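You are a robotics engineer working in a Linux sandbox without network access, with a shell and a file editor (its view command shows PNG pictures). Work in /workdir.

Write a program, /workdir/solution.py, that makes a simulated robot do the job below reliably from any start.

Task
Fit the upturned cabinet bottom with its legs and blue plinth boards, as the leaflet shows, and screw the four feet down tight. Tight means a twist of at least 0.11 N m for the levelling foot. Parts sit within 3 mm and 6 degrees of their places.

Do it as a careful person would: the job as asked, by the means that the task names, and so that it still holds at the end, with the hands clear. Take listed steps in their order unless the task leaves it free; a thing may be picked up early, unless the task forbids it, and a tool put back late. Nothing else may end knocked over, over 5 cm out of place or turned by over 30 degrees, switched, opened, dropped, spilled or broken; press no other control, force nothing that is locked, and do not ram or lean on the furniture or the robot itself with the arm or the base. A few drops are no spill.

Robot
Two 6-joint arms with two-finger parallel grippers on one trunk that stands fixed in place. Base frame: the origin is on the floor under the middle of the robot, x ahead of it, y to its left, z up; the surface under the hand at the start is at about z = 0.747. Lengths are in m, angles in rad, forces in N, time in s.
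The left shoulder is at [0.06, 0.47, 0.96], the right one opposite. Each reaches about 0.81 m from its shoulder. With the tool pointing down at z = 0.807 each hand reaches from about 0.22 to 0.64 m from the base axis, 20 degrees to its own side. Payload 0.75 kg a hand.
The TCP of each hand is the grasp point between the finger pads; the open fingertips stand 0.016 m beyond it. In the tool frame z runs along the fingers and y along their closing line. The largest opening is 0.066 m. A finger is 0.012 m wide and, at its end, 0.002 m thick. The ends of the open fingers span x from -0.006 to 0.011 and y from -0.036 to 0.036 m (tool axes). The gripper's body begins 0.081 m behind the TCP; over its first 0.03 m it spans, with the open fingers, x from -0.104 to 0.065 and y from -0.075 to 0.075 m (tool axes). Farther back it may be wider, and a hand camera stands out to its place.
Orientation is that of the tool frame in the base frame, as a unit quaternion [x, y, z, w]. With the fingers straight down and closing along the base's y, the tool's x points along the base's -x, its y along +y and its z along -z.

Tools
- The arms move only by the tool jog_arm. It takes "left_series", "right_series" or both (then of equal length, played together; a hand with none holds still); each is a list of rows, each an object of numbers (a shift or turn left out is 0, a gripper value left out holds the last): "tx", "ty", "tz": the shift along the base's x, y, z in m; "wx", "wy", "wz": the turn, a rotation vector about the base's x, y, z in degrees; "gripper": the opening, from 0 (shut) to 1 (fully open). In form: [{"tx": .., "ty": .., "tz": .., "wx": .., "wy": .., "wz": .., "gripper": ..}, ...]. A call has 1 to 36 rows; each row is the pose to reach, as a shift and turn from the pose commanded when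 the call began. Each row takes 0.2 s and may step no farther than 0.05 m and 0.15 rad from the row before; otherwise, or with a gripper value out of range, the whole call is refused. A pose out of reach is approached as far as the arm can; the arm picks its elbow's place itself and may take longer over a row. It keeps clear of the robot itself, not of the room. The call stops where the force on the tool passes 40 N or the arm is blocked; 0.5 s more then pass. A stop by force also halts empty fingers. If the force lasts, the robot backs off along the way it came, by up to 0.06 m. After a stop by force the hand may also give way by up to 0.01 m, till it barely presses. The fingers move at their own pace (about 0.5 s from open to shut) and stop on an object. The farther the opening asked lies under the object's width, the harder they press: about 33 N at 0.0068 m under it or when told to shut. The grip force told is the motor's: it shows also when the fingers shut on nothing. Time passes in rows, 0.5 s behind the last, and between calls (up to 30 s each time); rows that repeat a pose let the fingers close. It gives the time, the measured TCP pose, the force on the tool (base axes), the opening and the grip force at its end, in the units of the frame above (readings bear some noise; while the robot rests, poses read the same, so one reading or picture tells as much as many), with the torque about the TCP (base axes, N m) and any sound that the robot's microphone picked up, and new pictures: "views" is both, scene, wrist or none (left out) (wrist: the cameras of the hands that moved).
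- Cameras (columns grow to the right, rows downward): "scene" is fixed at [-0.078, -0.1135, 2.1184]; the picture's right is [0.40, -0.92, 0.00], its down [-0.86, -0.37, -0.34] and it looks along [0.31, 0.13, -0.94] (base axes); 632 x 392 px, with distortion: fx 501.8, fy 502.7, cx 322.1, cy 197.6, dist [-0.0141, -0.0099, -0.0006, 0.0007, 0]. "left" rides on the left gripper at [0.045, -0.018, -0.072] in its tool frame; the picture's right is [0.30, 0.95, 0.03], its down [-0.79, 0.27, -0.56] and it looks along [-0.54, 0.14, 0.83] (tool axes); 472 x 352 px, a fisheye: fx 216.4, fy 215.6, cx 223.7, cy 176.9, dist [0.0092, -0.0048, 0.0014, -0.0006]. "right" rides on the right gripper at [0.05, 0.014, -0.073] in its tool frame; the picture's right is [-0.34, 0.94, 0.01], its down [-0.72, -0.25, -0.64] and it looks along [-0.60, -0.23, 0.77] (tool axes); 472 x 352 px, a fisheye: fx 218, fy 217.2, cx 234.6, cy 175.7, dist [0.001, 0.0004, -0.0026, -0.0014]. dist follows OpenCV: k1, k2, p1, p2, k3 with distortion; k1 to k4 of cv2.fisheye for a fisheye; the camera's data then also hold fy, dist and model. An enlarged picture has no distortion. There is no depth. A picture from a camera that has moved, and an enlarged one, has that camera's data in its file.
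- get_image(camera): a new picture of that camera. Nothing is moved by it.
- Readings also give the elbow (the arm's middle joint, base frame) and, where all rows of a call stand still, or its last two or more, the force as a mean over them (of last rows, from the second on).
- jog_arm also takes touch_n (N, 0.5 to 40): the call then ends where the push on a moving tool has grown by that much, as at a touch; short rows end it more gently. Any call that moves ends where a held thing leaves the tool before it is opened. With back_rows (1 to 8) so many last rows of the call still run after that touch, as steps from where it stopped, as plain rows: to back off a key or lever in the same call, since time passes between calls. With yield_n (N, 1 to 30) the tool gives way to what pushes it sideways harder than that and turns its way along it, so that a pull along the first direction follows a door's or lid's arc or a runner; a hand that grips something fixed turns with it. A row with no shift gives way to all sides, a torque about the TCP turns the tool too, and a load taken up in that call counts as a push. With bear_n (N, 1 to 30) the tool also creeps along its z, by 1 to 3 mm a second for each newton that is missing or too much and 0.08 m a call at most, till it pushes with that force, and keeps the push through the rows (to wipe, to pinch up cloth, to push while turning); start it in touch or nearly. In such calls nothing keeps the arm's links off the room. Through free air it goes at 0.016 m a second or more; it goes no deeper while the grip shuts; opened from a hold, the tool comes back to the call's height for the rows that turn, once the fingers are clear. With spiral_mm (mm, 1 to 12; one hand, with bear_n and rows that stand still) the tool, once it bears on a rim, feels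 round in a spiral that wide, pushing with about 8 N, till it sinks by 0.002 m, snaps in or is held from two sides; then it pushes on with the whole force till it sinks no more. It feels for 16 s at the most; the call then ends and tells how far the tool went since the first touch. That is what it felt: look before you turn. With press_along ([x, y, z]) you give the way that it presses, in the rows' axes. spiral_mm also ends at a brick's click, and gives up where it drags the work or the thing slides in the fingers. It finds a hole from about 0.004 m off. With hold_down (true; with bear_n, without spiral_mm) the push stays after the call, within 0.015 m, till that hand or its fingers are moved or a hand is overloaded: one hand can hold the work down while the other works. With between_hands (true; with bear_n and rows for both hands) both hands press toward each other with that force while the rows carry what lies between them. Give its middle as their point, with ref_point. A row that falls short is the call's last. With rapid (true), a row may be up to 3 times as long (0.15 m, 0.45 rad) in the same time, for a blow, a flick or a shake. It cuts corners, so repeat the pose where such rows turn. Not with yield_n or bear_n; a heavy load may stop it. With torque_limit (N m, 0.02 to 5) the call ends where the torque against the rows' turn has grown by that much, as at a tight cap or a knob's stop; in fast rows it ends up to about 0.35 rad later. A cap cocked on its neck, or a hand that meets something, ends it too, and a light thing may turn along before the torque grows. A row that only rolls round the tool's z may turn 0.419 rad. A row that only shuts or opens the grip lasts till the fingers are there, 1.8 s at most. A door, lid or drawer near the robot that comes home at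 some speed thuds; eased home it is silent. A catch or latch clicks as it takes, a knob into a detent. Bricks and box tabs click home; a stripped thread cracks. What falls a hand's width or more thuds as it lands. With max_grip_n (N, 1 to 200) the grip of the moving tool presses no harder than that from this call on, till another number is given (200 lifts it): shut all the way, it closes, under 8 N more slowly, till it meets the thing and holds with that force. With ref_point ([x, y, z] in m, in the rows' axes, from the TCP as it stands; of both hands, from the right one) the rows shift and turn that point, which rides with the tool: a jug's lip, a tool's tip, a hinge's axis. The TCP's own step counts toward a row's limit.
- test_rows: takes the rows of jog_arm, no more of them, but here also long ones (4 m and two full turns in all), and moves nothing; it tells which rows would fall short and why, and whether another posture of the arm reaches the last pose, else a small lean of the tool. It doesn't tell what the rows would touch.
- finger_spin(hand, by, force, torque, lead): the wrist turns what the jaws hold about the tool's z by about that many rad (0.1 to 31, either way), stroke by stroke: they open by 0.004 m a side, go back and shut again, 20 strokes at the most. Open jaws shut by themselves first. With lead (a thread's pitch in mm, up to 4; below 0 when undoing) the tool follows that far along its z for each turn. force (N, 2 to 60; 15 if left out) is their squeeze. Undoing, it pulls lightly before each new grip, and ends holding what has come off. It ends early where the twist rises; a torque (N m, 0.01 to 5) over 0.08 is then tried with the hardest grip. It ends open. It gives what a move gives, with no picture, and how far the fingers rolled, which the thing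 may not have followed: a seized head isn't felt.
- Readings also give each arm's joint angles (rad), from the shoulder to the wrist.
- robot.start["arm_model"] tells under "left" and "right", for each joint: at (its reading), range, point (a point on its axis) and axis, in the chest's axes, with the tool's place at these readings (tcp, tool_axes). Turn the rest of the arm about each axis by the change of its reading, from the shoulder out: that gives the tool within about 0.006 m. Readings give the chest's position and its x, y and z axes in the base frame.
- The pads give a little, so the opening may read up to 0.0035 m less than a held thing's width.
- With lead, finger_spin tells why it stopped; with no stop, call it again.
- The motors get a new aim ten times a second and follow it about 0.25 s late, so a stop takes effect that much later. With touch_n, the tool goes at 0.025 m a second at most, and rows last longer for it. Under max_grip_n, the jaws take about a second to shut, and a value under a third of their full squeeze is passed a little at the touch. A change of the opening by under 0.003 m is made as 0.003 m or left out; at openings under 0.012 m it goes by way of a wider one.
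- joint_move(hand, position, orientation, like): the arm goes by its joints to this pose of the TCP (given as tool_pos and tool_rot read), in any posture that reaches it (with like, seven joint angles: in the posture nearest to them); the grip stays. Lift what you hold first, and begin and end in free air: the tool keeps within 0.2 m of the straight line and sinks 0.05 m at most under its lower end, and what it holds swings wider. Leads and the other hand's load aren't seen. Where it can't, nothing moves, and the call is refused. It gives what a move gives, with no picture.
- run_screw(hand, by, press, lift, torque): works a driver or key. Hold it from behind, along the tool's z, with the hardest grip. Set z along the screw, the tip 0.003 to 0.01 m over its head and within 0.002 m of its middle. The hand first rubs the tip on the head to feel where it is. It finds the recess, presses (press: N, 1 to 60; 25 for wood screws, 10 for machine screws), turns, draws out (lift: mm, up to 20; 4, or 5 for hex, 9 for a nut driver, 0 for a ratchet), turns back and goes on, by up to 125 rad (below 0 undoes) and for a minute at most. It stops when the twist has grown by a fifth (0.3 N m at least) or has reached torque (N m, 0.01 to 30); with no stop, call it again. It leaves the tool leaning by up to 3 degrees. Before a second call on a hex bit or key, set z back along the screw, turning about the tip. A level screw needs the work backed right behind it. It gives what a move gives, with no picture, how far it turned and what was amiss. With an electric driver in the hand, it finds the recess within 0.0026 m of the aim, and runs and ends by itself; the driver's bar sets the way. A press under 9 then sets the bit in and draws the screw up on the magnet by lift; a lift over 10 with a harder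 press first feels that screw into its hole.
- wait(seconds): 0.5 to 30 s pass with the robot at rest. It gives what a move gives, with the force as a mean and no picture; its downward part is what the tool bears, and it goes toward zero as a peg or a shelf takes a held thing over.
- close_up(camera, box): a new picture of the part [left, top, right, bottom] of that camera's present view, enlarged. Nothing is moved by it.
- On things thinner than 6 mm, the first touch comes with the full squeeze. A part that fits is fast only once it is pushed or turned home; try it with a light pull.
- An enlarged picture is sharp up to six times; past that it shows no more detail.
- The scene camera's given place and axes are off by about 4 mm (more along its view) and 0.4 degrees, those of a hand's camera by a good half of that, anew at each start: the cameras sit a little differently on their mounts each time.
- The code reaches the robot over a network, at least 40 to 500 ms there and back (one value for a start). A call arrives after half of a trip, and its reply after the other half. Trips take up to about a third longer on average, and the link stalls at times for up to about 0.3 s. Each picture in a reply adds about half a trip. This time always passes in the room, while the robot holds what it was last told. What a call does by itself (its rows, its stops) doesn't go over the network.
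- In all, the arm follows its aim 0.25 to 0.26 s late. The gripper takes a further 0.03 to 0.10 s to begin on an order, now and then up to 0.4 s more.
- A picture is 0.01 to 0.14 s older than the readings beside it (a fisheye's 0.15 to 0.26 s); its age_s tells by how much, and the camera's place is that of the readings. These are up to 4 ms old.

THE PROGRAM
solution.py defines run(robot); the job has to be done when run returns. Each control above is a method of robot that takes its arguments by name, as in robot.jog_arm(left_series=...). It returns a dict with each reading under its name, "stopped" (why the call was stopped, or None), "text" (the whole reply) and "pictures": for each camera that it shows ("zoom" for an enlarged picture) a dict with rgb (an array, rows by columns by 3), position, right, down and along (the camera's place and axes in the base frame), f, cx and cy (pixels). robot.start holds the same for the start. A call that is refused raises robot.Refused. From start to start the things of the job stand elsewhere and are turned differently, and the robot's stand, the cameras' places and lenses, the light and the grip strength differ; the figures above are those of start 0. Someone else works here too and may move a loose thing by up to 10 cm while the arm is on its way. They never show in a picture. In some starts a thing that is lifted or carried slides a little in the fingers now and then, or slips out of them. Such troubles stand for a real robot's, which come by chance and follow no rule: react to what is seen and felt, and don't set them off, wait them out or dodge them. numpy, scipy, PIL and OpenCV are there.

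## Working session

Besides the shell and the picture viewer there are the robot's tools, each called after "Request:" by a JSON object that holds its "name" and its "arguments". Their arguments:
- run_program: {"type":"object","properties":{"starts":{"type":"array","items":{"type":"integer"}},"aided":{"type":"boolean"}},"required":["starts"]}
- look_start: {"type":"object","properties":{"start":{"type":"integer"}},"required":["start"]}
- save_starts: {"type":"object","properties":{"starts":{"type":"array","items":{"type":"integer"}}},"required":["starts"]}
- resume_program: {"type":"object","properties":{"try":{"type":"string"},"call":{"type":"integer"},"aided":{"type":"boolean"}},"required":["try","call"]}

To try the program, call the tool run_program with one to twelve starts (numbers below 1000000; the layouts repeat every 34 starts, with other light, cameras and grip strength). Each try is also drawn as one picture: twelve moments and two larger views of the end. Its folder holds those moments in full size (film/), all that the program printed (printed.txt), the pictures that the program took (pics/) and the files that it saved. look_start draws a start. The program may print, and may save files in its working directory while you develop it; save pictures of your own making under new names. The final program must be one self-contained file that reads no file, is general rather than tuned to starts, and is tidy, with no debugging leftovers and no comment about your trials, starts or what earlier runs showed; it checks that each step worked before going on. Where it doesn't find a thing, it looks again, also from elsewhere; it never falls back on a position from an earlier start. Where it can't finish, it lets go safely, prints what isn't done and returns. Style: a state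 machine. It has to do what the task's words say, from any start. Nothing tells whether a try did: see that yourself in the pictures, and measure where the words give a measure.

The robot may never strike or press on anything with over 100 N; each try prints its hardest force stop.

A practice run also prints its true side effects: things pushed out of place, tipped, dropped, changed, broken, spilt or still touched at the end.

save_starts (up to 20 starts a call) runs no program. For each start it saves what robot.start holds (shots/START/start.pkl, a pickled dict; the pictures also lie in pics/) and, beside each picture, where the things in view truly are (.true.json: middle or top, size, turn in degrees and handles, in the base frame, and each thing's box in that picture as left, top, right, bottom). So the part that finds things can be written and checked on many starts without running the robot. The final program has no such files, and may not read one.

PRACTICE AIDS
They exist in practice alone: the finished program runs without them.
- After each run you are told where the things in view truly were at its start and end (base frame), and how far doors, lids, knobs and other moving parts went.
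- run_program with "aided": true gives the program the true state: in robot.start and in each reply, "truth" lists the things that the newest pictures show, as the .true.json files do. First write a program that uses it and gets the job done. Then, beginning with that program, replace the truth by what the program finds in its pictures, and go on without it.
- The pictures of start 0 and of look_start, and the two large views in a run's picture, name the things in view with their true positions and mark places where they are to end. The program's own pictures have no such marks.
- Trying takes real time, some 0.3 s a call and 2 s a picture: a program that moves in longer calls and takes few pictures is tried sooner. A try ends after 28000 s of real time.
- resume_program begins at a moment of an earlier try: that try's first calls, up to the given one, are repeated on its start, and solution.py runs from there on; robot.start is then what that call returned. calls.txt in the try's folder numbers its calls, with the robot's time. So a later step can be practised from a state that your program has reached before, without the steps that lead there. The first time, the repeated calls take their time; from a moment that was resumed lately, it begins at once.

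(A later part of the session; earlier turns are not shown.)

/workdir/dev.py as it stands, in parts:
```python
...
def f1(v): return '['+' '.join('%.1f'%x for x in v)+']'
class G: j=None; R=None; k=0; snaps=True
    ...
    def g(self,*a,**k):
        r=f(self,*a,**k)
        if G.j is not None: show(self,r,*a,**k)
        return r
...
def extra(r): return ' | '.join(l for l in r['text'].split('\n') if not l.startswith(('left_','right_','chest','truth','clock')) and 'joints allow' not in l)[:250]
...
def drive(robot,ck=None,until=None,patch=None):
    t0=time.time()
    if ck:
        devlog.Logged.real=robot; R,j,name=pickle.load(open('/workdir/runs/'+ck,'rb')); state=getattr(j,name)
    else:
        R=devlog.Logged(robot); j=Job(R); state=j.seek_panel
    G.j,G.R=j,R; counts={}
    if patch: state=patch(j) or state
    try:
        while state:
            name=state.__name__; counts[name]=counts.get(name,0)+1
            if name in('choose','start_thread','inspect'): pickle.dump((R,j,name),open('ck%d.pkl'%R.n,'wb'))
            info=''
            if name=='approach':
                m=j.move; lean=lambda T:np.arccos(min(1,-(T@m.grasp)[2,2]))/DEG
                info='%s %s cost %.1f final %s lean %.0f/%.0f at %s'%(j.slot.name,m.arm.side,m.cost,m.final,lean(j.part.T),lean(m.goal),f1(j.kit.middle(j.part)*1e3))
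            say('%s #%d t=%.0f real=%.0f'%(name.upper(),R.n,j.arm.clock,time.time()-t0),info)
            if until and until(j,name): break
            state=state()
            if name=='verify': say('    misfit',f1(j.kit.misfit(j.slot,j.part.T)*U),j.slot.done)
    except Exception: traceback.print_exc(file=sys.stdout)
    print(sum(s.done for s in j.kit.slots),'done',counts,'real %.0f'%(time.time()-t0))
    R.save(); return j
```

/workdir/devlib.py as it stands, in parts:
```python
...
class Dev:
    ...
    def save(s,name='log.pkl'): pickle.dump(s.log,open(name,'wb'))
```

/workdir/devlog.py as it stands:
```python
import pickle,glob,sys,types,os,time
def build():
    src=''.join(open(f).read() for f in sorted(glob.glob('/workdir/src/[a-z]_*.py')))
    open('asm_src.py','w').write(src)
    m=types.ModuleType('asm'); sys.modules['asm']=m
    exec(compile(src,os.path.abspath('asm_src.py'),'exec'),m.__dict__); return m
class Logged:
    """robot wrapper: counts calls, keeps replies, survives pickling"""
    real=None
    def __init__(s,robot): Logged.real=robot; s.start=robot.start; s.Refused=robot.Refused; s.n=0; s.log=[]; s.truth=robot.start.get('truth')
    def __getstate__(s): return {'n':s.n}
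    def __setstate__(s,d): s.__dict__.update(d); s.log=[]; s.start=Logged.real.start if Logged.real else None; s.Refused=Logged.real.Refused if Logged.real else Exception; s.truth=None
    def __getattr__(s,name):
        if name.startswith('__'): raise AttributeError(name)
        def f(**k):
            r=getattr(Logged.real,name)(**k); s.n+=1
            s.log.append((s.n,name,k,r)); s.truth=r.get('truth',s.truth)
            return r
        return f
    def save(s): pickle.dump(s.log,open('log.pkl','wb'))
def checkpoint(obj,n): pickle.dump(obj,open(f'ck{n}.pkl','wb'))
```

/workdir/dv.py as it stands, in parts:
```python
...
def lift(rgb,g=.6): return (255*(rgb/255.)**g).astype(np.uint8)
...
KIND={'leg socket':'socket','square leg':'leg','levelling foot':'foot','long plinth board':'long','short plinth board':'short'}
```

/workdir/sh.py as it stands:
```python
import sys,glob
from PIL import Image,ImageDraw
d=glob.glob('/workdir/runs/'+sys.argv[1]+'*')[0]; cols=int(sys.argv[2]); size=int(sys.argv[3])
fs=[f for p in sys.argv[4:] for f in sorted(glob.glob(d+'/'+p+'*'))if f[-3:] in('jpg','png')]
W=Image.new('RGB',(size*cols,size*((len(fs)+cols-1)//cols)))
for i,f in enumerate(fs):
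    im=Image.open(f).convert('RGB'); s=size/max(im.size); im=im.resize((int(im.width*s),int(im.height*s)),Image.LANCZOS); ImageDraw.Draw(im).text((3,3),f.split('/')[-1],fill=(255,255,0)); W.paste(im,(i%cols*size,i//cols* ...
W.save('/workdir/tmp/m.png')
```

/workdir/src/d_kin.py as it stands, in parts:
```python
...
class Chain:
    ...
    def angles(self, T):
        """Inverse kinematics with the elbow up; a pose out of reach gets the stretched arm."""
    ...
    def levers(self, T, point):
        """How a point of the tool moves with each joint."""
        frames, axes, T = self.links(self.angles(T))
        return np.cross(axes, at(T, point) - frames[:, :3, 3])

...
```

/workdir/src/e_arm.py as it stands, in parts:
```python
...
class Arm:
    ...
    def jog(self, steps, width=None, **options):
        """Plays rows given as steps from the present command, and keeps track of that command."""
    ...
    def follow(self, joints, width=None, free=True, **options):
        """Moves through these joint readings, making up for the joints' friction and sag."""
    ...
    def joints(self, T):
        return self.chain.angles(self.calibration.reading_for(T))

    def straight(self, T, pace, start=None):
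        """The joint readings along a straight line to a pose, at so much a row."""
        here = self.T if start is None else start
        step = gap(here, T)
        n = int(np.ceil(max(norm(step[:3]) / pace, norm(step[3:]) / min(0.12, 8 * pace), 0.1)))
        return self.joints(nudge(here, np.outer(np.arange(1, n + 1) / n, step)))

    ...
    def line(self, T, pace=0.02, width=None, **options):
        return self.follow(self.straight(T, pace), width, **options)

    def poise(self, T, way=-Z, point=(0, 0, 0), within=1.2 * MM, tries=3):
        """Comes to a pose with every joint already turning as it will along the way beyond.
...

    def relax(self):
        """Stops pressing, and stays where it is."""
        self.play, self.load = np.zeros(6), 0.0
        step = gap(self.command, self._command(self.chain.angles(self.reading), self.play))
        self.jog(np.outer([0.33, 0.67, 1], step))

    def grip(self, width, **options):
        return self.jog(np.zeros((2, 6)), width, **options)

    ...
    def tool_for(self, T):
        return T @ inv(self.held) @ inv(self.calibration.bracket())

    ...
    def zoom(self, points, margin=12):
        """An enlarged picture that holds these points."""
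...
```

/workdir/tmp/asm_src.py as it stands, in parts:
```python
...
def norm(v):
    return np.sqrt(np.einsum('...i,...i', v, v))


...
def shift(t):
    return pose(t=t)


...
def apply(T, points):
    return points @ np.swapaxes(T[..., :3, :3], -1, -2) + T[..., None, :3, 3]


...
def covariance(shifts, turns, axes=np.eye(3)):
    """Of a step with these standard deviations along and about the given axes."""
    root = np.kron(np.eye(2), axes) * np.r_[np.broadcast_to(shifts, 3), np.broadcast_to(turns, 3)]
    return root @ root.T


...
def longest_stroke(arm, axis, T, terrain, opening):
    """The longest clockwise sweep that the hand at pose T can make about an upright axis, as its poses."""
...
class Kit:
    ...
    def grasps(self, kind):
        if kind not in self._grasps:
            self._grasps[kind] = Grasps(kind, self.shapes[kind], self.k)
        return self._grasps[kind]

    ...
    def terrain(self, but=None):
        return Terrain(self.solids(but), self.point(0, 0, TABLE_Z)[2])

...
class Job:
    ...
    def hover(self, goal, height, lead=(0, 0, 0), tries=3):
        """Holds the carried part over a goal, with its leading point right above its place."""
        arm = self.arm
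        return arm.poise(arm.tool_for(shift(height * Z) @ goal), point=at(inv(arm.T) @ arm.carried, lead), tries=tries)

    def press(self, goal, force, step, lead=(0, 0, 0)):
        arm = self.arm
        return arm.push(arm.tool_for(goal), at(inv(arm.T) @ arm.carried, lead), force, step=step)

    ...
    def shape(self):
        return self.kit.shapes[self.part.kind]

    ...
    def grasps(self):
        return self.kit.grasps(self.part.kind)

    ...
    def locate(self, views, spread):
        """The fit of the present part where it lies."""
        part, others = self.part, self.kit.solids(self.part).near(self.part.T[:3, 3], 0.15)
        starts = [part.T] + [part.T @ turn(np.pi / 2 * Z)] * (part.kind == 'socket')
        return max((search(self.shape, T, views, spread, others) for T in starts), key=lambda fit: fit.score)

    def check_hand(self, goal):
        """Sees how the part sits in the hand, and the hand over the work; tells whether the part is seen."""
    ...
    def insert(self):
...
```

View /workdir/tmp/m.png

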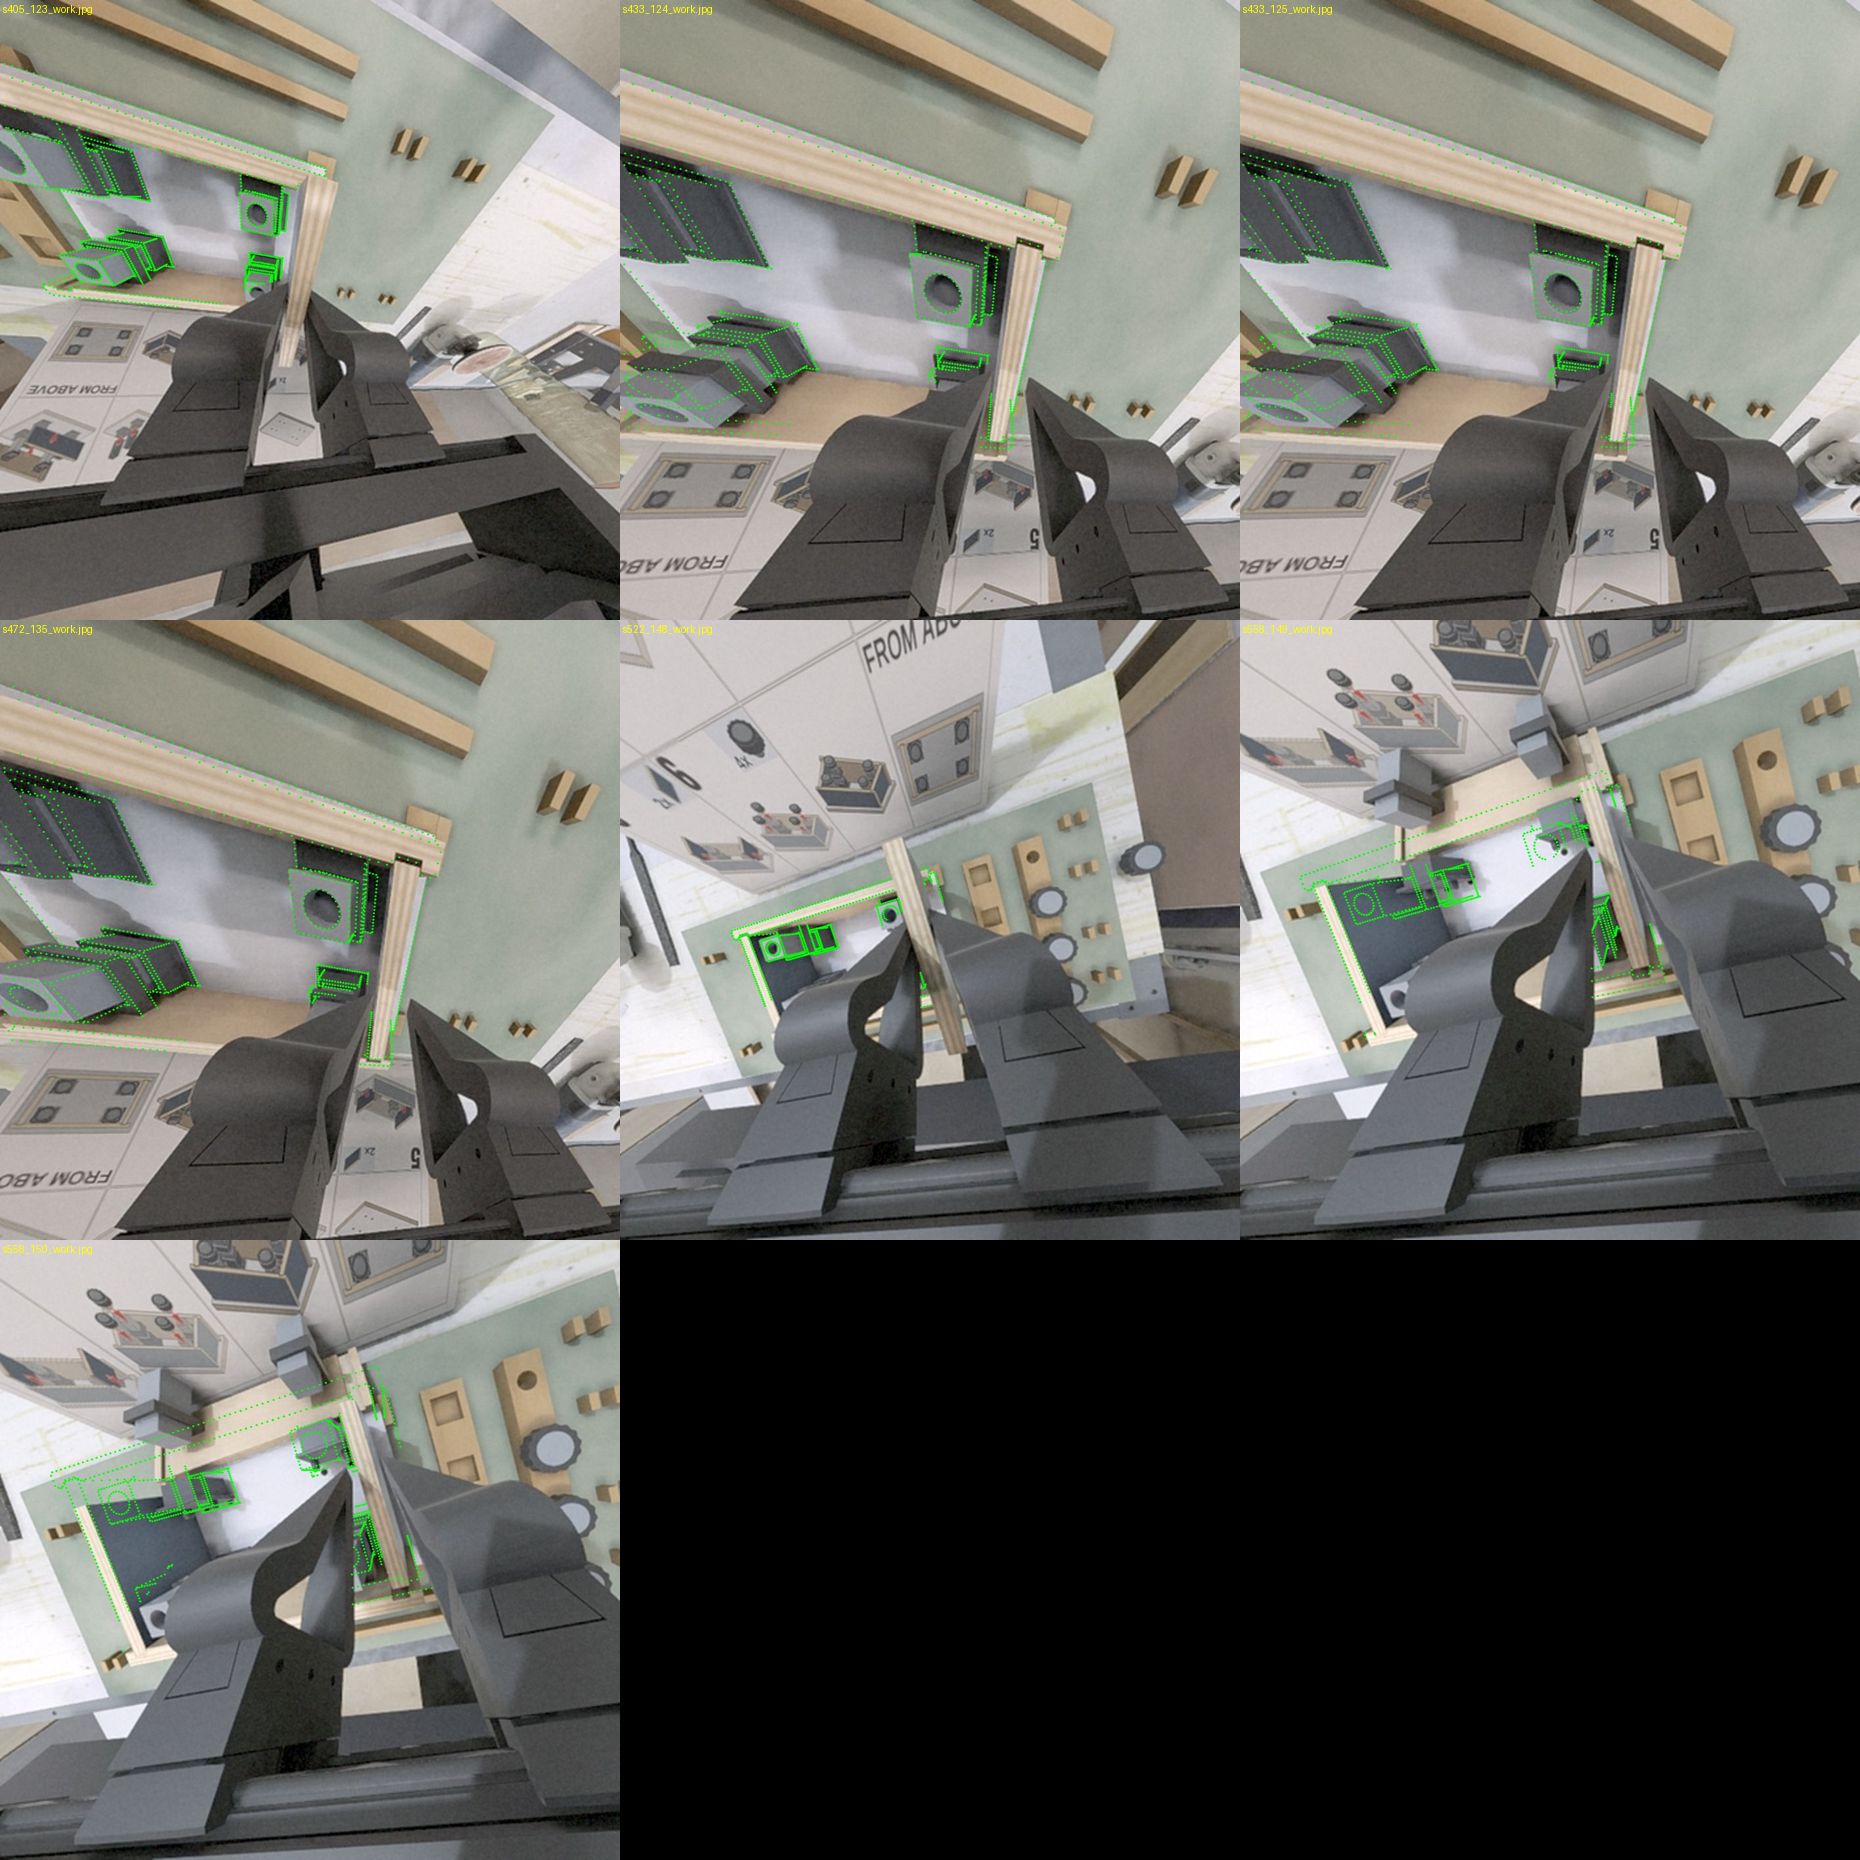

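```bash
cd /workdir; for s in 25 0; do ls runs/019_start$s/ck*.pkl | sed 's/.*ck//' | sort -n | tail -3; tail -22 runs/019_start$s/trace.txt | cut -c1-160; tail -2 runs/019_start$s/calls.txt | cut -c1-200; done; grep -h -B12 -A0 "misfit" runs/019_start{0,25}/trace.txt | grep -E "see (long|short)|misfit|press" | grep -A1 -B2 -E "see (long|short)" | cut -c1-120
```

```text
449.pkl
492.pkl
511.pkl
RELEASE #488 t=924 real=1211 
    grip 20.1 -> 20.0 F [1.2 1.1 -0.1] 
VERIFY #490 t=928 real=1214 
     see work 0.64 1286 [-0.7 -0.7 1.1 0.0 0.2 -0.1] #492
     see short 0.88 224 [0.1 0.3 -0.2 -0.2 -0.4 -0.2] #492
    misfit [-1.2 -0.3 1.8 -0.5 -0.1 -0.2] True
CHOOSE #492 t=928 real=1216 
APPROACH #492 t=928 real=1218 far left foot left cost 4.8 final True lean 30/30 at [246.1 -205.3 782.8]
     see foot 0.90 124 [-1.0 -0.3 -1.6 0.0 -0.0 -5.0] #498
     see foot 0.87 124 [-0.2 0.3 0.1 0.0 0.1 -5.0] #500
GRASP #500 t=963 real=1237 
    grip 0.0 -> 37.5 F [-4.3 12.6 2.3] [0.1 -0.8 3.5 -0.0 -0.2 -0.2]
CARRY #502 t=967 real=1241 
     see foot 0.51 111 [0.3 -0.6 0.5 -0.2 0.4 -0.0] #507
     see foot 0.81 113 [-0.1 -0.8 0.3 -1.0 2.2 -5.4] #507
     see work 0.59 787 [0.9 -0.3 0.6 0.0 -0.1 -0.3] #507
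INSERT #507 t=981 real=1257 
    hover 22.1 [-0.3 -1.5 23.9 -0.2 -0.0 -0.5] F [0.2 -1.7 1.4] #508
     see foot 0.83 113 [-0.1 -0.0 0.1 -0.3 0.3 -0.3] #510
     see work 0.56 685 [0.1 0.5 0.8 0.1 -0.0 0.0] #510
    hover 17.6 [0.4 -0.4 18.6 0.0 -0.2 0.1] F [0.3 0.1 3.1] #511
START_THREAD #511 t=988 real=1265 
510 985.5 s close_up
511 988.4 s jog_arm
468.pkl
518.pkl
535.pkl
    press 22 [1.0 0.4 -0.0 0.4 -0.5 -0.1] F [5.3 5.5 19.6] load 23 #513
RELEASE #514 t=904 real=1160 
    grip 20.8 -> 20.9 F [5.8 7.8 -1.4] 
VERIFY #516 t=906 real=1162 
     see work 0.67 893 [-0.1 0.2 1.8 0.1 -0.0 -0.1] #518
     see short 0.94 185 [0.0 0.4 0.1 -0.2 0.1 0.3] #518
    misfit [0.6 0.6 0.3 0.2 -0.4 0.3] True
CHOOSE #518 t=906 real=1165 
APPROACH #518 t=906 real=1166 far left foot left cost 0.0 final True lean 0/0 at [292.6 53.9 775.3]
     see foot 0.72 180 [0.4 0.2 0.7 -0.2 -0.1 -1.1] #523
     see foot 0.73 182 [-0.1 0.1 1.5 0.3 -0.2 -1.3] #525
GRASP #525 t=933 real=1182 
    grip 0.0 -> 41.0 F [1.2 -0.7 2.0] [-0.2 -0.4 0.1 0.0 -0.1 0.2]
CARRY #527 t=935 real=1183 
     see foot 0.76 159 [0.3 -0.3 -0.6 0.1 -0.3 -1.1] #531
     see work 0.63 1070 [0.4 -0.4 0.6 -0.1 -0.1 0.2] #531
INSERT #531 t=944 real=1193 
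    hover 23.0 [0.3 -0.6 23.7 0.0 -0.4 -0.1] F [1.0 -2.0 2.3] #532
     see foot 0.73 159 [-0.0 -0.1 0.1 -0.2 0.1 -0.4] #534
     see work 0.66 987 [0.2 -0.4 1.2 -0.1 -0.1 0.0] #534
    hover 18.5 [0.9 0.8 18.1 0.2 0.1 -0.0] F [1.1 -0.4 2.4] #535
START_THREAD #535 t=949 real=1200 
534 946.5 s close_up
535 949.2 s jog_arm
    press 22 [-0.3 0.8 1.2 0.0 -0.0 0.1] F [2.6 4.6 23.0] load 23 #318
    misfit [-0.3 0.4 1.7 -0.1 0.2 0.4] True
     see long 0.83 240 [0.1 0.0 0.0 -0.0 -0.0 -0.0] #339
    press 8 [1.4 0.6 -0.4 -0.1 -0.1 -0.0] F [-0.7 1.5 10.0] load 9 #356
    press 22 [1.8 0.6 -0.8 0.2 -0.3 -0.1] F [-5.4 3.9 19.9] load 23 #361
     see long 0.70 426 [-0.9 -0.3 0.2 -0.4 0.4 -0.3] #366
    misfit [0.9 0.2 -0.4 -0.2 0.2 -0.4] True
     see long 0.85 222 [0.0 -0.1 0.2 -0.1 -0.0 0.1] #379
    press 8 [0.2 0.2 0.4 0.2 0.3 0.0] F [1.9 -1.6 12.8] load 9 #391
    press 22 [0.3 0.2 0.5 -0.0 0.0 0.1] F [0.2 0.3 20.6] load 23 #394
     see long 0.72 422 [-0.2 -0.5 -0.4 -0.3 -0.1 0.1] #399
    misfit [-0.4 -0.0 -0.0 -0.1 0.2 0.2] True
     see short 0.90 86 [0.0 -0.1 0.2 0.1 0.3 -0.1] #438
    press 8 [1.1 -0.3 -0.3 -0.0 -0.2 0.2] F [-2.2 0.5 9.3] load 9 #460
    press 22 [1.3 -0.3 -0.4 -0.1 -0.2 -0.1] F [-1.6 1.9 19.4] load 23 #463
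     see short 0.85 140 [-0.4 -0.3 -0.4 0.0 -0.3 -0.2] #468
    misfit [0.6 -0.6 -0.8 -0.1 -0.5 -0.3] True
     see short 0.79 97 [0.0 0.0 -0.1 -0.0 -0.2 0.1] #486
    press 8 [0.8 0.3 0.2 0.2 -0.2 -0.1] F [0.0 -0.2 10.9] load 9 #509
    press 22 [1.0 0.4 -0.0 0.4 -0.5 -0.1] F [5.3 5.5 19.6] load 23 #513
     see short 0.94 185 [0.0 0.4 0.1 -0.2 0.1 0.3] #518
    misfit [0.6 0.6 0.3 0.2 -0.4 0.3] True
--
    press 22 [0.2 1.4 0.9 0.3 -0.1 0.0] F [-3.4 -3.3 20.2] load 23 #289
    misfit [0.2 0.7 0.7 -0.1 -0.2 -0.0] True
     see long 0.84 243 [0.3 0.1 -0.8 0.7 -0.2 0.2] #310
    press 8 [1.0 0.1 0.6 -0.1 -0.1 -0.2] F [3.7 -5.0 10.8] load 9 #324
    press 22 [1.2 0.1 0.3 -0.0 -0.3 -0.1] F [-3.1 2.8 17.3] load 23 #328
     see long 0.70 351 [-0.3 -0.5 -0.2 -0.2 -0.4 -0.2] #333
    misfit [0.5 -0.1 0.5 -0.1 -0.6 -0.3] True
    press 8 [-1.1 -3.1 19.8 -0.3 0.1 -0.1] F [-2.9 1.0 8.8] load 8 #354
    press 22 [-0.9 -3.4 19.0 -0.4 -0.0 -0.1] F [1.7 -4.3 20.6] load 23 #357
     see long 0.71 250 [0.2 1.7 1.9 9.6 -1.5 -0.5] #361
    press 9 [1.1 0.3 1.0 0.1 -0.0 0.0] F [-0.3 2.2 8.9] load 10 #375
    press 22 [1.0 0.1 0.7 0.1 0.2 0.2] F [0.1 1.8 20.1] load 23 #378
     see long 0.69 384 [-1.1 -0.4 -1.3 -0.4 -0.1 0.0] #383
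    misfit [-0.6 0.6 -0.0 -0.0 0.3 0.3] True
     see short 0.83 114 [-0.0 0.1 -0.3 -0.0 -0.3 -0.0] #419
    press 8 [-1.6 0.9 0.1 0.1 0.1 0.1] F [0.2 -0.9 9.6] load 9 #441
    press 22 [-1.3 0.8 -0.1 0.1 0.2 0.1] F [-3.8 4.7 21.1] load 23 #444
     see short 0.88 188 [-0.2 -0.5 -0.4 0.1 -0.4 -0.1] #449
    misfit [-1.8 0.4 0.0 0.3 -0.1 0.1] True
     see short 0.74 79 [0.3 -0.2 -0.6 0.1 -0.8 0.0] #464
    press 8 [-0.8 -0.3 1.6 -0.1 0.1 0.1] F [-1.7 -1.4 11.2] load 9 #484
    press 22 [-0.7 -0.1 1.4 -0.1 0.1 -0.1] F [-4.7 -4.7 19.0] load 23 #487
     see short 0.88 224 [0.1 0.3 -0.2 -0.2 -0.4 -0.2] #492
    misfit [-1.2 -0.3 1.8 -0.5 -0.1 -0.2] True
```

```bash
cd /workdir; cut -c1-170 runs/019_start54/trace.txt | tail -24; cat dv.py | head -40; cat tr.py
```

```text
     see socket 0.78 91 [0.6 0.0 0.6 0.6 0.8 -0.1] #331
     see socket 0.74 101 [0.0 -0.0 -0.2 0.5 -0.0 -0.1] #334
     see socket 0.79 90 [-0.3 -0.5 -0.5 -1.5 1.3 -0.2] #334
CHOOSE #334 t=1058 real=858 
APPROACH #334 t=1058 real=859 near right socket left cost 8.6 final False lean 52/45 at [409.0 375.1 768.5]
     see socket 0.54 191 [-0.8 0.1 -0.8 -0.8 -0.6 -0.3] #336
     see socket 0.77 197 [-0.6 -0.1 -0.9 -0.7 -0.7 -0.0] #336
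CHOOSE #336 t=1067 real=864 
APPROACH #336 t=1067 real=865 near right socket left cost 8.8 final False lean 38/60 at [408.4 374.9 767.6]
     see socket 0.77 102 [0.8 0.5 1.2 1.5 -0.4 0.2] #339
     see socket 0.80 91 [0.5 0.2 0.8 0.4 0.5 0.1] #339
CHOOSE #339 t=1077 real=871 
APPROACH #339 t=1077 real=871 near right socket left cost 8.7 final False lean 53/45 at [408.8 375.2 768.3]
     see socket 0.54 191 [-0.6 -0.2 -0.6 -0.4 -0.5 -0.3] #341
     see socket 0.76 197 [-0.5 -0.3 -0.6 -0.4 -0.5 -0.0] #341
CHOOSE #341 t=1086 real=877 
APPROACH #341 t=1086 real=877 near right socket left cost 8.8 final False lean 38/60 at [408.3 374.9 767.7]
     see socket 0.77 100 [1.1 0.7 1.4 1.7 -0.4 0.2] #344
     see socket 0.79 88 [0.7 0.6 0.8 1.1 0.8 -0.1] #344
CHOOSE #344 t=1096 real=883 
APPROACH #344 t=1096 real=883 near right socket left cost 8.5 final False lean 52/45 at [409.0 375.5 768.5]
     see socket 0.54 191 [-0.8 -0.6 -0.8 -1.1 -0.7 -0.1] #346
     see socket 0.76 197 [-0.7 -0.6 -0.8 -1.1 -0.8 0.1] #346
CHOOSE #346 t=1104 real=889 
import glob,pickle,os,sys,time
sys.path.insert(0,"/workdir")
_src=''.join(open(f).read() for f in sorted(glob.glob('/workdir/src/[a-z]_*.py')))
open('/workdir/tmp/_all.py','w').write(_src)
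exec(compile(_src,'/workdir/tmp/_all.py','exec'))
from PIL import Image
np.set_printoptions(precision=2,suppress=True,linewidth=200)
def load(p): return pickle.load(open(p,'rb'))
def lift(rgb,g=.6): return (255*(rgb/255.)**g).astype(np.uint8)
def overlay(view,items,z=2,others=Solids(),g=.6,crop=None):
    im=cv2.resize(lift(view.rgb,g),None,fx=z,fy=z,interpolation=cv2.INTER_CUBIC)
    for it in items:
        sh,T=it[:2]; col=it[2] if len(it)>2 else (255,0,0)
        e=sh.edges[seen_edges(sh,T,view.eye,others+view.fingers)]
        uv=view.project(apply(T,e[:,:3]))
        for u,v in uv[view.usable(uv)]:
            cv2.circle(im,(int((u+.5)*z*4-2),int((v+.5)*z*4-2)),4,col,-1,cv2.LINE_AA,2)
    if crop is not None:
        u,v=view.project(crop[0]); r=crop[1]
        im=cv2.getRectSubPix(im,(2*r,2*r),(float((u+.5)*z),float((v+.5)*z)))
    return im
def sheet(ims,cols,path='/workdir/tmp/m.png',scale=1):
    w=max(i.shape[1] for i in ims);h=max(i.shape[0] for i in ims)
    W=Image.new('RGB',(w*cols,h*((len(ims)+cols-1)//cols)))
    for i,im in enumerate(ims): W.paste(Image.fromarray(im),((i%cols)*w,(i//cols)*h))
    if scale!=1: W=W.resize((int(W.width*scale),int(W.height*scale)),Image.LANCZOS)
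    W.save(path)
KIND={'leg socket':'socket','square leg':'leg','levelling foot':'foot','long plinth board':'long','short plinth board':'short'}
import json,numpy as np
def things(s):
    th={}
    for c in ['scene','left','right']:
        for t in json.load(open(f'/workdir/shots/{s}/pics/000_{c}.true.json'))['things']:
            th[(t['name'],tuple(t['centre']))]=t
    return list(th.values())
```

```bash
cd /workdir; python - <<'E'
import re
s=open('src/e_arm.py').read()
s=s.replace('''    def relax(self):''','''    def wind(self, poses, point, force, **options):
        """Goes through these poses while bearing down on a point of the tool with this force."""
        bend = np.array([self.chain.levers(T, point) @ -Z for T in poses]) * self.chain.SOFTNESS
        return self.follow(self.joints(poses) + force * bend, free=False, **options)

    def relax(self):''')
open('src/e_arm.py','w').write(s)
E
cat > ex.py <<'E'
from dev import *
def tru(j,tag,names=('levelling foot','square leg')):
    a=j.arm; g=j.move.goal[:3,3]
    v=a.zoom(apply(j.move.goal,j.shape.corners),60); Image.fromarray(lift(v.rgb)).save('e%03d.jpg'%G.R.n)
    o=[]
    for t in G.R.truth or []:
        if t['name'] in names and norm(np.array(t['centre'][:2])-g[:2])<0.03: o.append('%s %s %s'%(t['name'][-4:],f1(np.array(t['centre'])*1e3),{k:v for k,v in t.items() if k not in('name','centre','box','size','top')}))
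    print(tag,'#%d'%G.R.n,'F',f1(a.force),'M',a.torque,'w%.1f'%(a.width*1e3),f1(gap(j.move.goal,a.carried)*U) if a.held is not None else '',' | '.join(o))
def e1(robot,ck):
    def patch(j):
        a=j.arm; goal=j.move.goal; k=j.kit.k; depth,lead=j.slot.depth*k*MM,j.slot.lead*k*MM
        a.jog(np.zeros((1,6))); G.R.get_image(camera='scene')
        for t in G.R.truth:
            if t['name'] in KIND: print(t['name'],f1(at(inv(j.kit.P),t['centre'])*1e3),t.get('turn'),end='; ')
        print(); print([t for t in G.R.truth if t['name']=='levelling foot'][0])
        j.check_hand(goal)
        S=longest_stroke(a,goal[:3,3],a.tool_for(goal),j.kit.terrain(j.part),j.grasps.opening)
        print('stroke',len(S)*5,a.joints(S[[0,-1]]))
        goal=j.move.goal=S[0]@inv(a.tool_for(goal))@goal
        j.hover(goal,depth+9*MM,lead,tries=1); j.check_hand(goal); j.hover(goal,depth+4.5*MM,lead); tru(j,'hover')
        short=j.press(goal,4,3*MM,lead); tru(j,'pressed %.1f'%(short*1e3))
        pt=at(inv(a.T)@a.carried,lead)
        pickle.dump((G.R,j,'finish'),open('ck%d.pkl'%G.R.n,'wb'))
        S=shift(np.outer(short-np.arange(len(S))/72*THREAD_PITCH,Z))@S
        for i in range(0,len(S)-1,8):
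            a.wind(S[i+1:i+9],pt,4); tru(j,'turn %d'%(5*min(i+8,len(S)-1)))
        pickle.dump((G.R,j,'finish'),open('ck%d.pkl'%G.R.n,'wb'))
    drive(robot,ck,until=lambda j,n:True,patch=patch)
E
cat > solution.py <<'E'
import sys; sys.path.insert(0,'/workdir')
from ex import *
def run(robot): e1(robot,'019_start0/ck535.pkl')
E
```

```text
(no output)
```

Request:
{"name": "resume_program", "arguments": {"try": "019_start0", "call": 535, "aided": true}}

```text
start 0: the program ran to its end; ended at 984 s after 33 calls; force stops 0; side effects: pb foot3 is still touched; picture: runs/020_start0/film.png
truly, at the start (base frame, m): leg socket middle [0.515, 0.449, 0.77], turned -85.0 degrees; square leg middle [0.553, 0.06, 0.794], turned -92.0 degrees; leg socket middle [0.305, 0.131, 0.778], turned -99.0 degrees; square leg middle [0.278, 0.242, 0.794], turned 98.0 degrees; leg socket middle [0.515, -0.21, 0.777], turned -133.0 degrees; square leg middle [0.515, -0.136, 0.794], turned 154.0 degrees; leg socket middle [0.267, -0.027, 0.778], turned 163.0 degrees; square leg middle [0.469, -0.136, 0.796], turned 81.0 degrees; long plinth board middle [0.463, 0.269, 0.794], turned -18.0 degrees; short plinth board middle [0.288, -0.247, 0.794], turned 171.0 degrees; long plinth board middle [0.431, 0.355, 0.794], turned -12.0 degrees; short plinth board middle [0.446, -0.273, 0.794], turned 171.0 degrees; levelling foot middle [0.264, -0.175, 0.776], turned -137.0 degrees; levelling foot middle [0.329, -0.185, 0.776], turned -9.0 degrees; levelling foot middle [0.297, -0.287, 0.772], turned -29.0 degrees; levelling foot middle [0.293, 0.055, 0.772], turned 106.0 degrees
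truly, at the end (base frame, m): leg socket middle [0.415, 0.149, 0.782], turned -99.0 degrees; square leg middle [0.414, 0.149, 0.813], turned -99.0 degrees; leg socket middle [0.489, 0.137, 0.782], turned -100.0 degrees; square leg middle [0.489, 0.137, 0.813], turned 169.0 degrees; leg socket middle [0.465, -0.01, 0.782], turned -99.0 degrees; square leg middle [0.39, 0.002, 0.813], turned 81.0 degrees; leg socket middle [0.391, 0.002, 0.782], turned 81.0 degrees; square leg middle [0.466, -0.01, 0.813], turned 171.0 degrees; long plinth board middle [0.393, 0.077, 0.809], turned -99.0 degrees; short plinth board middle [0.422, -0.04, 0.809], turned 171.0 degrees; long plinth board middle [0.487, 0.062, 0.809], turned 81.0 degrees; short plinth board middle [0.458, 0.179, 0.809], turned -9.0 degrees; levelling foot middle [0.264, -0.175, 0.776], turned -137.0 degrees; levelling foot middle [0.329, -0.185, 0.776], turned -9.0 degrees; levelling foot middle [0.297, -0.287, 0.772], turned -29.0 degrees; levelling foot middle [0.489, 0.137, 0.853], turned -31.0 degrees
14 0.14 0.09] w41.0 [0.8 -1.1 9.2 -0.2 -0.0 -0.0]  leg [490.0 136.0 812.0] {'yaw': 171.0, 'tilt': 1, 'foot_top_z': [0.778, 0.847]} | foot [489.0 136.0 855.0] {'yaw': -61.0, 'tilt': 1, 'foot_top_z': [0.842, 0.868]}
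turn 40 #552 F [-9.7 6.1 3.3] M [-0.15  0.04  0.14] w41.0 [1.3 -0.7 9.6 0.1 0.6 -39.7]  leg [490.0 137.0 813.0] {'yaw': 170.0, 'tilt': 0, 'foot_top_z': [0.778, 0.847]} | foot [489.0 136.0 855.0] {'yaw': -101.0, 'tilt': 0, 'foot_top_z': [0.842, 0.868]}
turn 80 #554 F [-6.7 5.0 3.9] M [-0.11  0.11  0.13] w41.0 [0.5 -0.5 9.2 0.4 0.3 -79.9]  leg [489.0 137.0 813.0] {'yaw': 170.0, 'tilt': 1, 'foot_top_z': [0.778, 0.847]} | foot [489.0 136.0 855.0] {'yaw': -141.0, 'tilt': 1, 'foot_top_z': [0.842, 0.868]}
turn 120 #556 F [0.6 1.2 5.3] M [0.16 0.26 0.06] w41.0 [2.2 -0.7 9.1 1.1 -0.1 -119.7]  leg [490.0 136.0 813.0] {'yaw': 170.0, 'tilt': 1, 'foot_top_z': [0.778, 0.848]} | foot [490.0 136.0 855.0] {'yaw': 179.0, 'tilt': 1, 'foot_top_z': [0.841, 0.868]}
turn 160 #558 F [7.4 -7.1 6.1] M [0.06 0.1  0.1 ] w41.0 [1.4 -1.0 8.6 1.5 -0.4 -160.0]  leg [490.0 136.0 813.0] {'yaw': 169.0, 'tilt': 1, 'foot_top_z': [0.778, 0.848]} | foot [490.0 136.0 854.0] {'yaw': 138.0, 'tilt': 1, 'foot_top_z': [0.841, 0.867]}
turn 200 #560 F [7.5 -6.0 4.7] M [0.12 0.07 0.09] w41.0 [0.9 -1.5 8.4 -1.1 0.6 160.1]  leg [489.0 136.0 813.0] {'yaw': 170.0, 'tilt': 1, 'foot_top_z': [0.778, 0.848]} | foot [489.0 136.0 854.0] {'yaw': 99.0, 'tilt': 1, 'foot_top_z': [0.84, 0.867]}
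turn 240 #562 F [3.4 -3.4 2.9] M [0.03 0.02 0.08] w41.0 [0.2 -1.1 8.1 -0.9 1.0 120.3]  leg [489.0 136.0 813.0] {'yaw': 170.0, 'tilt': 1, 'foot_top_z': [0.778, 0.848]} | foot [489.0 136.0 854.0] {'yaw': 59.0, 'tilt': 1, 'foot_top_z': [0.84, 0.867]}
turn 280 #564 F [7.8 -6.7 4.2] M [0.17 0.15 0.08] w41.0 [-0.0 -0.1 7.8 -0.7 0.9 80.4]  leg [489.0 137.0 813.0] {'yaw': 170.0, 'tilt': 1, 'foot_top_z': [0.778, 0.848]} | foot [488.0 137.0 853.0] {'yaw': 19.0, 'tilt': 1, 'foot_top_z': [0.84, 0.867]}
turn 320 #566 F [-7.9 5.6 5.4] M [ 0.   -0.07  0.08] w41.0 [0.1 0.5 7.2 -0.3 0.7 40.4]  leg [489.0 137.0 813.0] {'yaw': 169.0, 'tilt': 1, 'foot_top_z': [0.778, 0.848]} | foot [488.0 137.0 853.0] {'yaw': -21.0, 'tilt': 1, 'foot_top_z': [0.839, 0.866]}
turn 330 #568 F [-7.6 5.5 2.8] M [-0.11 -0.06  0.09] w41.0 [0.1 0.2 7.2 -0.3 0.4 30.5]  leg [489.0 137.0 813.0] {'yaw': 169.0, 'tilt': 1, 'foot_top_z': [0.778, 0.848]} | foot [489.0 137.0 853.0] {'yaw': -31.0, 'tilt': 1, 'foot_top_z': [0.84, 0.866]}
12 done {'start_thread': 1} real 82
```

```bash
cd /workdir; head -c 2600 runs/020_start0/printed.txt; echo; cat runs/020_start0/trace.txt | cut -c1-150; python sh.py 020_start0 3 500 e54 e550 e568; ls runs/020_start0
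```

```text
leg socket [74.8 37.6 3.6] None; square leg [74.7 38.6 34.6] None; leg socket [75.0 -37.3 3.6] None; square leg [75.1 -38.3 34.6] None; leg socket [-74.0 -37.5 3.6] None; square leg [-74.3 38.5 34.6] None; leg socket [-74.1 37.5 3.6] None; square leg [-73.8 -38.5 34.6] None; long plinth board [0.2 47.7 30.6] None; short plinth board [-110.5 0.1 30.6] None; long plinth board [0.7 -47.5 30.6] None; short plinth board [111.4 0.0 30.6] None; levelling foot [-269.3 134.1 -2.4] None; levelling foot [-268.7 68.4 -2.4] None; levelling foot [-374.5 83.4 -6.4] None; levelling foot [75.1 -38.3 86.6] None; 
{'name': 'levelling foot', 'centre': [0.264, -0.175, 0.776], 'size': [0.043, 0.043, 0.026], 'yaw': -137.0, 'tilt': 0, 'foot_top_z': [0.763, 0.789]}
stroke 335 [[-0.65  0.61  0.83 -0.02  1.37 -2.84]
 [-0.65  0.61  0.84 -0.02  1.36  2.91]]
hover #545 F [2.0 -1.4 2.5] M [0.03 0.07 0.09] w41.0 [-1.3 -0.4 18.2 0.2 -0.0 -0.2]  leg [490.0 137.0 813.0] {'yaw': 171.0, 'tilt': 0, 'foot_top_z': [0.778, 0.847]} | foot [487.0 137.0 864.0] {'yaw': -61.0, 'tilt': 1, 'foot_top_z': [0.851, 0.877]}
pressed 9.4 #550 F [6.9 -4.1 10.3] M [0.14 0.14 0.09] w41.0 [0.8 -1.1 9.2 -0.2 -0.0 -0.0]  leg [490.0 136.0 812.0] {'yaw': 171.0, 'tilt': 1, 'foot_top_z': [0.778, 0.847]} | foot [489.0 136.0 855.0] {'yaw': -61.0, 'tilt': 1, 'foot_top_z': [0.842, 0.868]}
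turn 40 #552 F [-9.7 6.1 3.3] M [-0.15  0.04  0.14] w41.0 [1.3 -0.7 9.6 0.1 0.6 -39.7]  leg [490.0 137.0 813.0] {'yaw': 170.0, 'tilt': 0, 'foot_top_z': [0.778, 0.847]} | foot [489.0 136.0 855.0] {'yaw': -101.0, 'tilt': 0, 'foot_top_z': [0.842, 0.868]}
turn 80 #554 F [-6.7 5.0 3.9] M [-0.11  0.11  0.13] w41.0 [0.5 -0.5 9.2 0.4 0.3 -79.9]  leg [489.0 137.0 813.0] {'yaw': 170.0, 'tilt': 1, 'foot_top_z': [0.778, 0.847]} | foot [489.0 136.0 855.0] {'yaw': -141.0, 'tilt': 1, 'foot_top_z': [0.842, 0.868]}
turn 120 #556 F [0.6 1.2 5.3] M [0.16 0.26 0.06] w41.0 [2.2 -0.7 9.1 1.1 -0.1 -119.7]  leg [490.0 136.0 813.0] {'yaw': 170.0, 'tilt': 1, 'foot_top_z': [0.778, 0.848]} | foot [490.0 136.0 855.0] {'yaw': 179.0, 'tilt': 1, 'foot_top_z': [0.841, 0.868]}
turn 160 #558 F [7.4 -7.1 6.1] M [0.06 0.1  0.1 ] w41.0 [1.4 -1.0 8.6 1.5 -0.4 -160.0]  leg [490.0 136.0 813.0] {'yaw': 169.0, 'tilt': 1, 'foot_top_z': [0.778, 0.848]} | foot [490.0 136.0 854.0] {'yaw': 138.0, 'tilt': 1, 'foot_top_z': [0.841, 0.867]}
turn 200 #560 F [7.5 -6.0 4.7] M [0.12 0.07 0.09] w41.0 [0.9 -1.5 8.4 -1.1 0.6 160.1]  leg [489.0 136.0 813.0] {'yaw': 170.0, 'tilt': 1, 'foot_top_z': [0.778, 0.848]} | foot [489.0 136.0 854.0] {'yaw': 99.0, 'tilt': 1, 'foot_top_z': [0.84, 0.867]}
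turn
     see foot 0.70 159 [0.0 -0.0 0.0 -0.1 -0.1 -0.1] #539
     see work 0.66 1004 [-0.0 0.1 0.6 0.0 0.0 0.0] #539
    hover 23.0 [0.0 -0.1 24.3 -0.6 -0.2 0.2] F [1.7 -2.1 2.3] #540
     see foot 0.73 159 [-0.2 0.1 -0.2 0.1 0.4 -0.0] #542
     see work 0.57 1212 [0.4 0.0 0.7 -0.1 0.0 0.2] #542
    hover 18.5 [-1.2 -0.2 18.1 0.2 -0.1 -0.1] F [2.0 -1.4 2.5] #544
    press 4 [1.1 -0.9 9.4 -0.1 -0.1 -0.0] F [6.9 -4.1 10.3] load 4 #549
START_THREAD #568 t=983 real=82 
asm_src.py
calls.txt
ck550.pkl
ck568.pkl
e545.jpg
e550.jpg
e552.jpg
e554.jpg
e556.jpg
e558.jpg
e560.jpg
e562.jpg
e564.jpg
e566.jpg
e568.jpg
film
film.png
log.pkl
pics
printed.txt
s539_1_foot.jpg
s539_2_work.jpg
s542_3_foot.jpg
s542_4_work.jpg
solution.py
trace.txt
```

View /workdir/tmp/m.png

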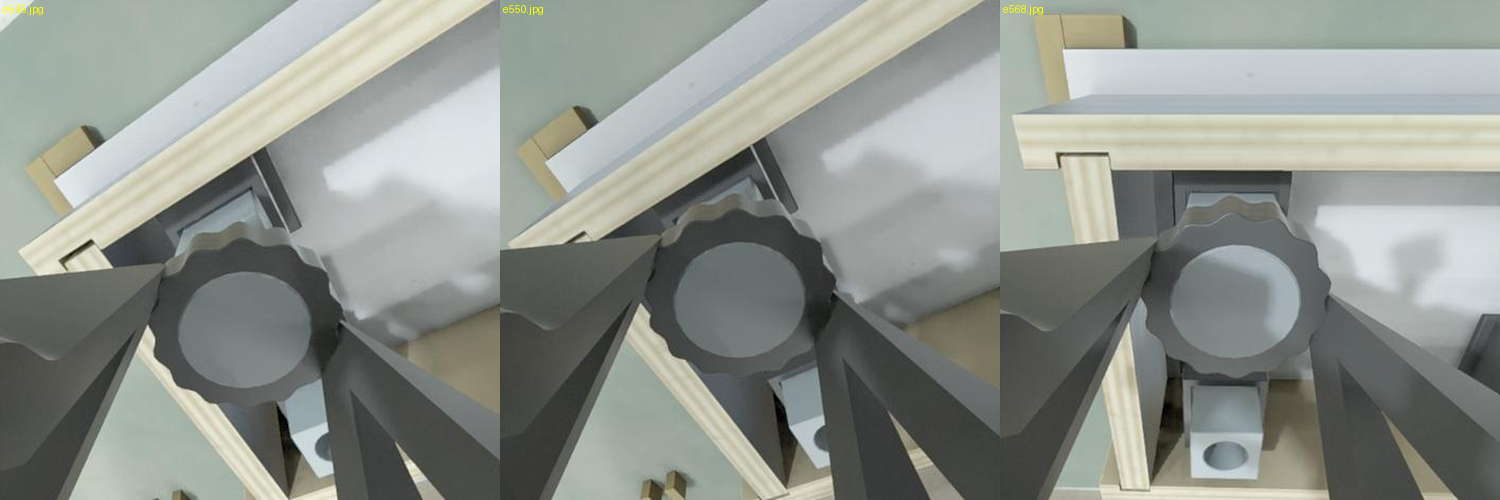

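```bash
cd /workdir; cat >> ex.py <<'E'
def brief(j,tag,r=None):
    a=j.arm; print(tag,'#%d'%G.R.n,'F',f1(a.force),'M',a.torque,'w%.1f'%(a.width*1e3),'z%.1f'%(a.T[2,3]*1e3),'q6 %.3f'%a.chain.angles(a.reading)[5],extra(r) if r else '')
def e2(robot,ck):
    def patch(j):
        a=j.arm; goal=j.move.goal; k=j.kit.k; lead=j.slot.lead*k*MM
        a.jog(np.zeros((1,6)))
        S0=longest_stroke(a,goal[:3,3],goal@j.move.grasp,j.kit.terrain(j.part),j.grasps.opening)
        h=gap(goal,a.carried)[2]; pt=at(inv(j.move.grasp),lead); j.part.T=a.carried; a.held=None
        for n in range(5):
            a.relax(); a.grip(j.grasps.opening)
            up=shift((h+0.012)*Z)@S0
            a.follow(np.r_[a.straight(up[-1],0.008),a.joints(up[::-3])])
            a.poise(up[0]); tru(j,'above')
            fit=j.locate([a.zoom(apply(j.part.T,j.shape.corners),45)],covariance(2*MM,[0.02,0.02,0.2])); j.part.T=fit.T
            d=gap(goal,fit.T); print('  seen',f1(d*U),'expected %.1f'%(h*1e3)); h=d[2]
            S=shift(np.outer(h-np.arange(len(S0))/72*2.3*MM,Z)+np.r_[d[:2],0])@S0
            a.line(S[0],0.006,free=False); a.grip(0); brief(j,'gripped %s'%f1(gap(S[0],a.T)*U))
            pickle.dump((G.R,j,'finish'),open('ck%d.pkl'%G.R.n,'wb')); pickle.dump((S,pt),open('S%d.pkl'%G.R.n,'wb'))
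            if h>3.5*MM: r=a.wind(S[1:],pt,4,torque_limit=0.15); brief(j,'wound',r)
            else:
                for i in range(0,len(S)-1,3):
                    r=a.wind(S[i+1:i+4],pt,4); brief(j,'turn %d'%(5*min(i+3,len(S)-1)),r)
                    if a.torque[2]>0.3: tru(j,'tight')
                    if extra(r) or a.torque[2]>1.2: return
            h-=len(S)/72*2.3*MM
    drive(robot,ck,until=lambda j,n:True,patch=patch)
E
cat > solution.py <<'E'
import sys; sys.path.insert(0,'/workdir')
from ex import *
def run(robot): e2(robot,'020_start0/ck568.pkl')
E
```

```text
(no output)
```

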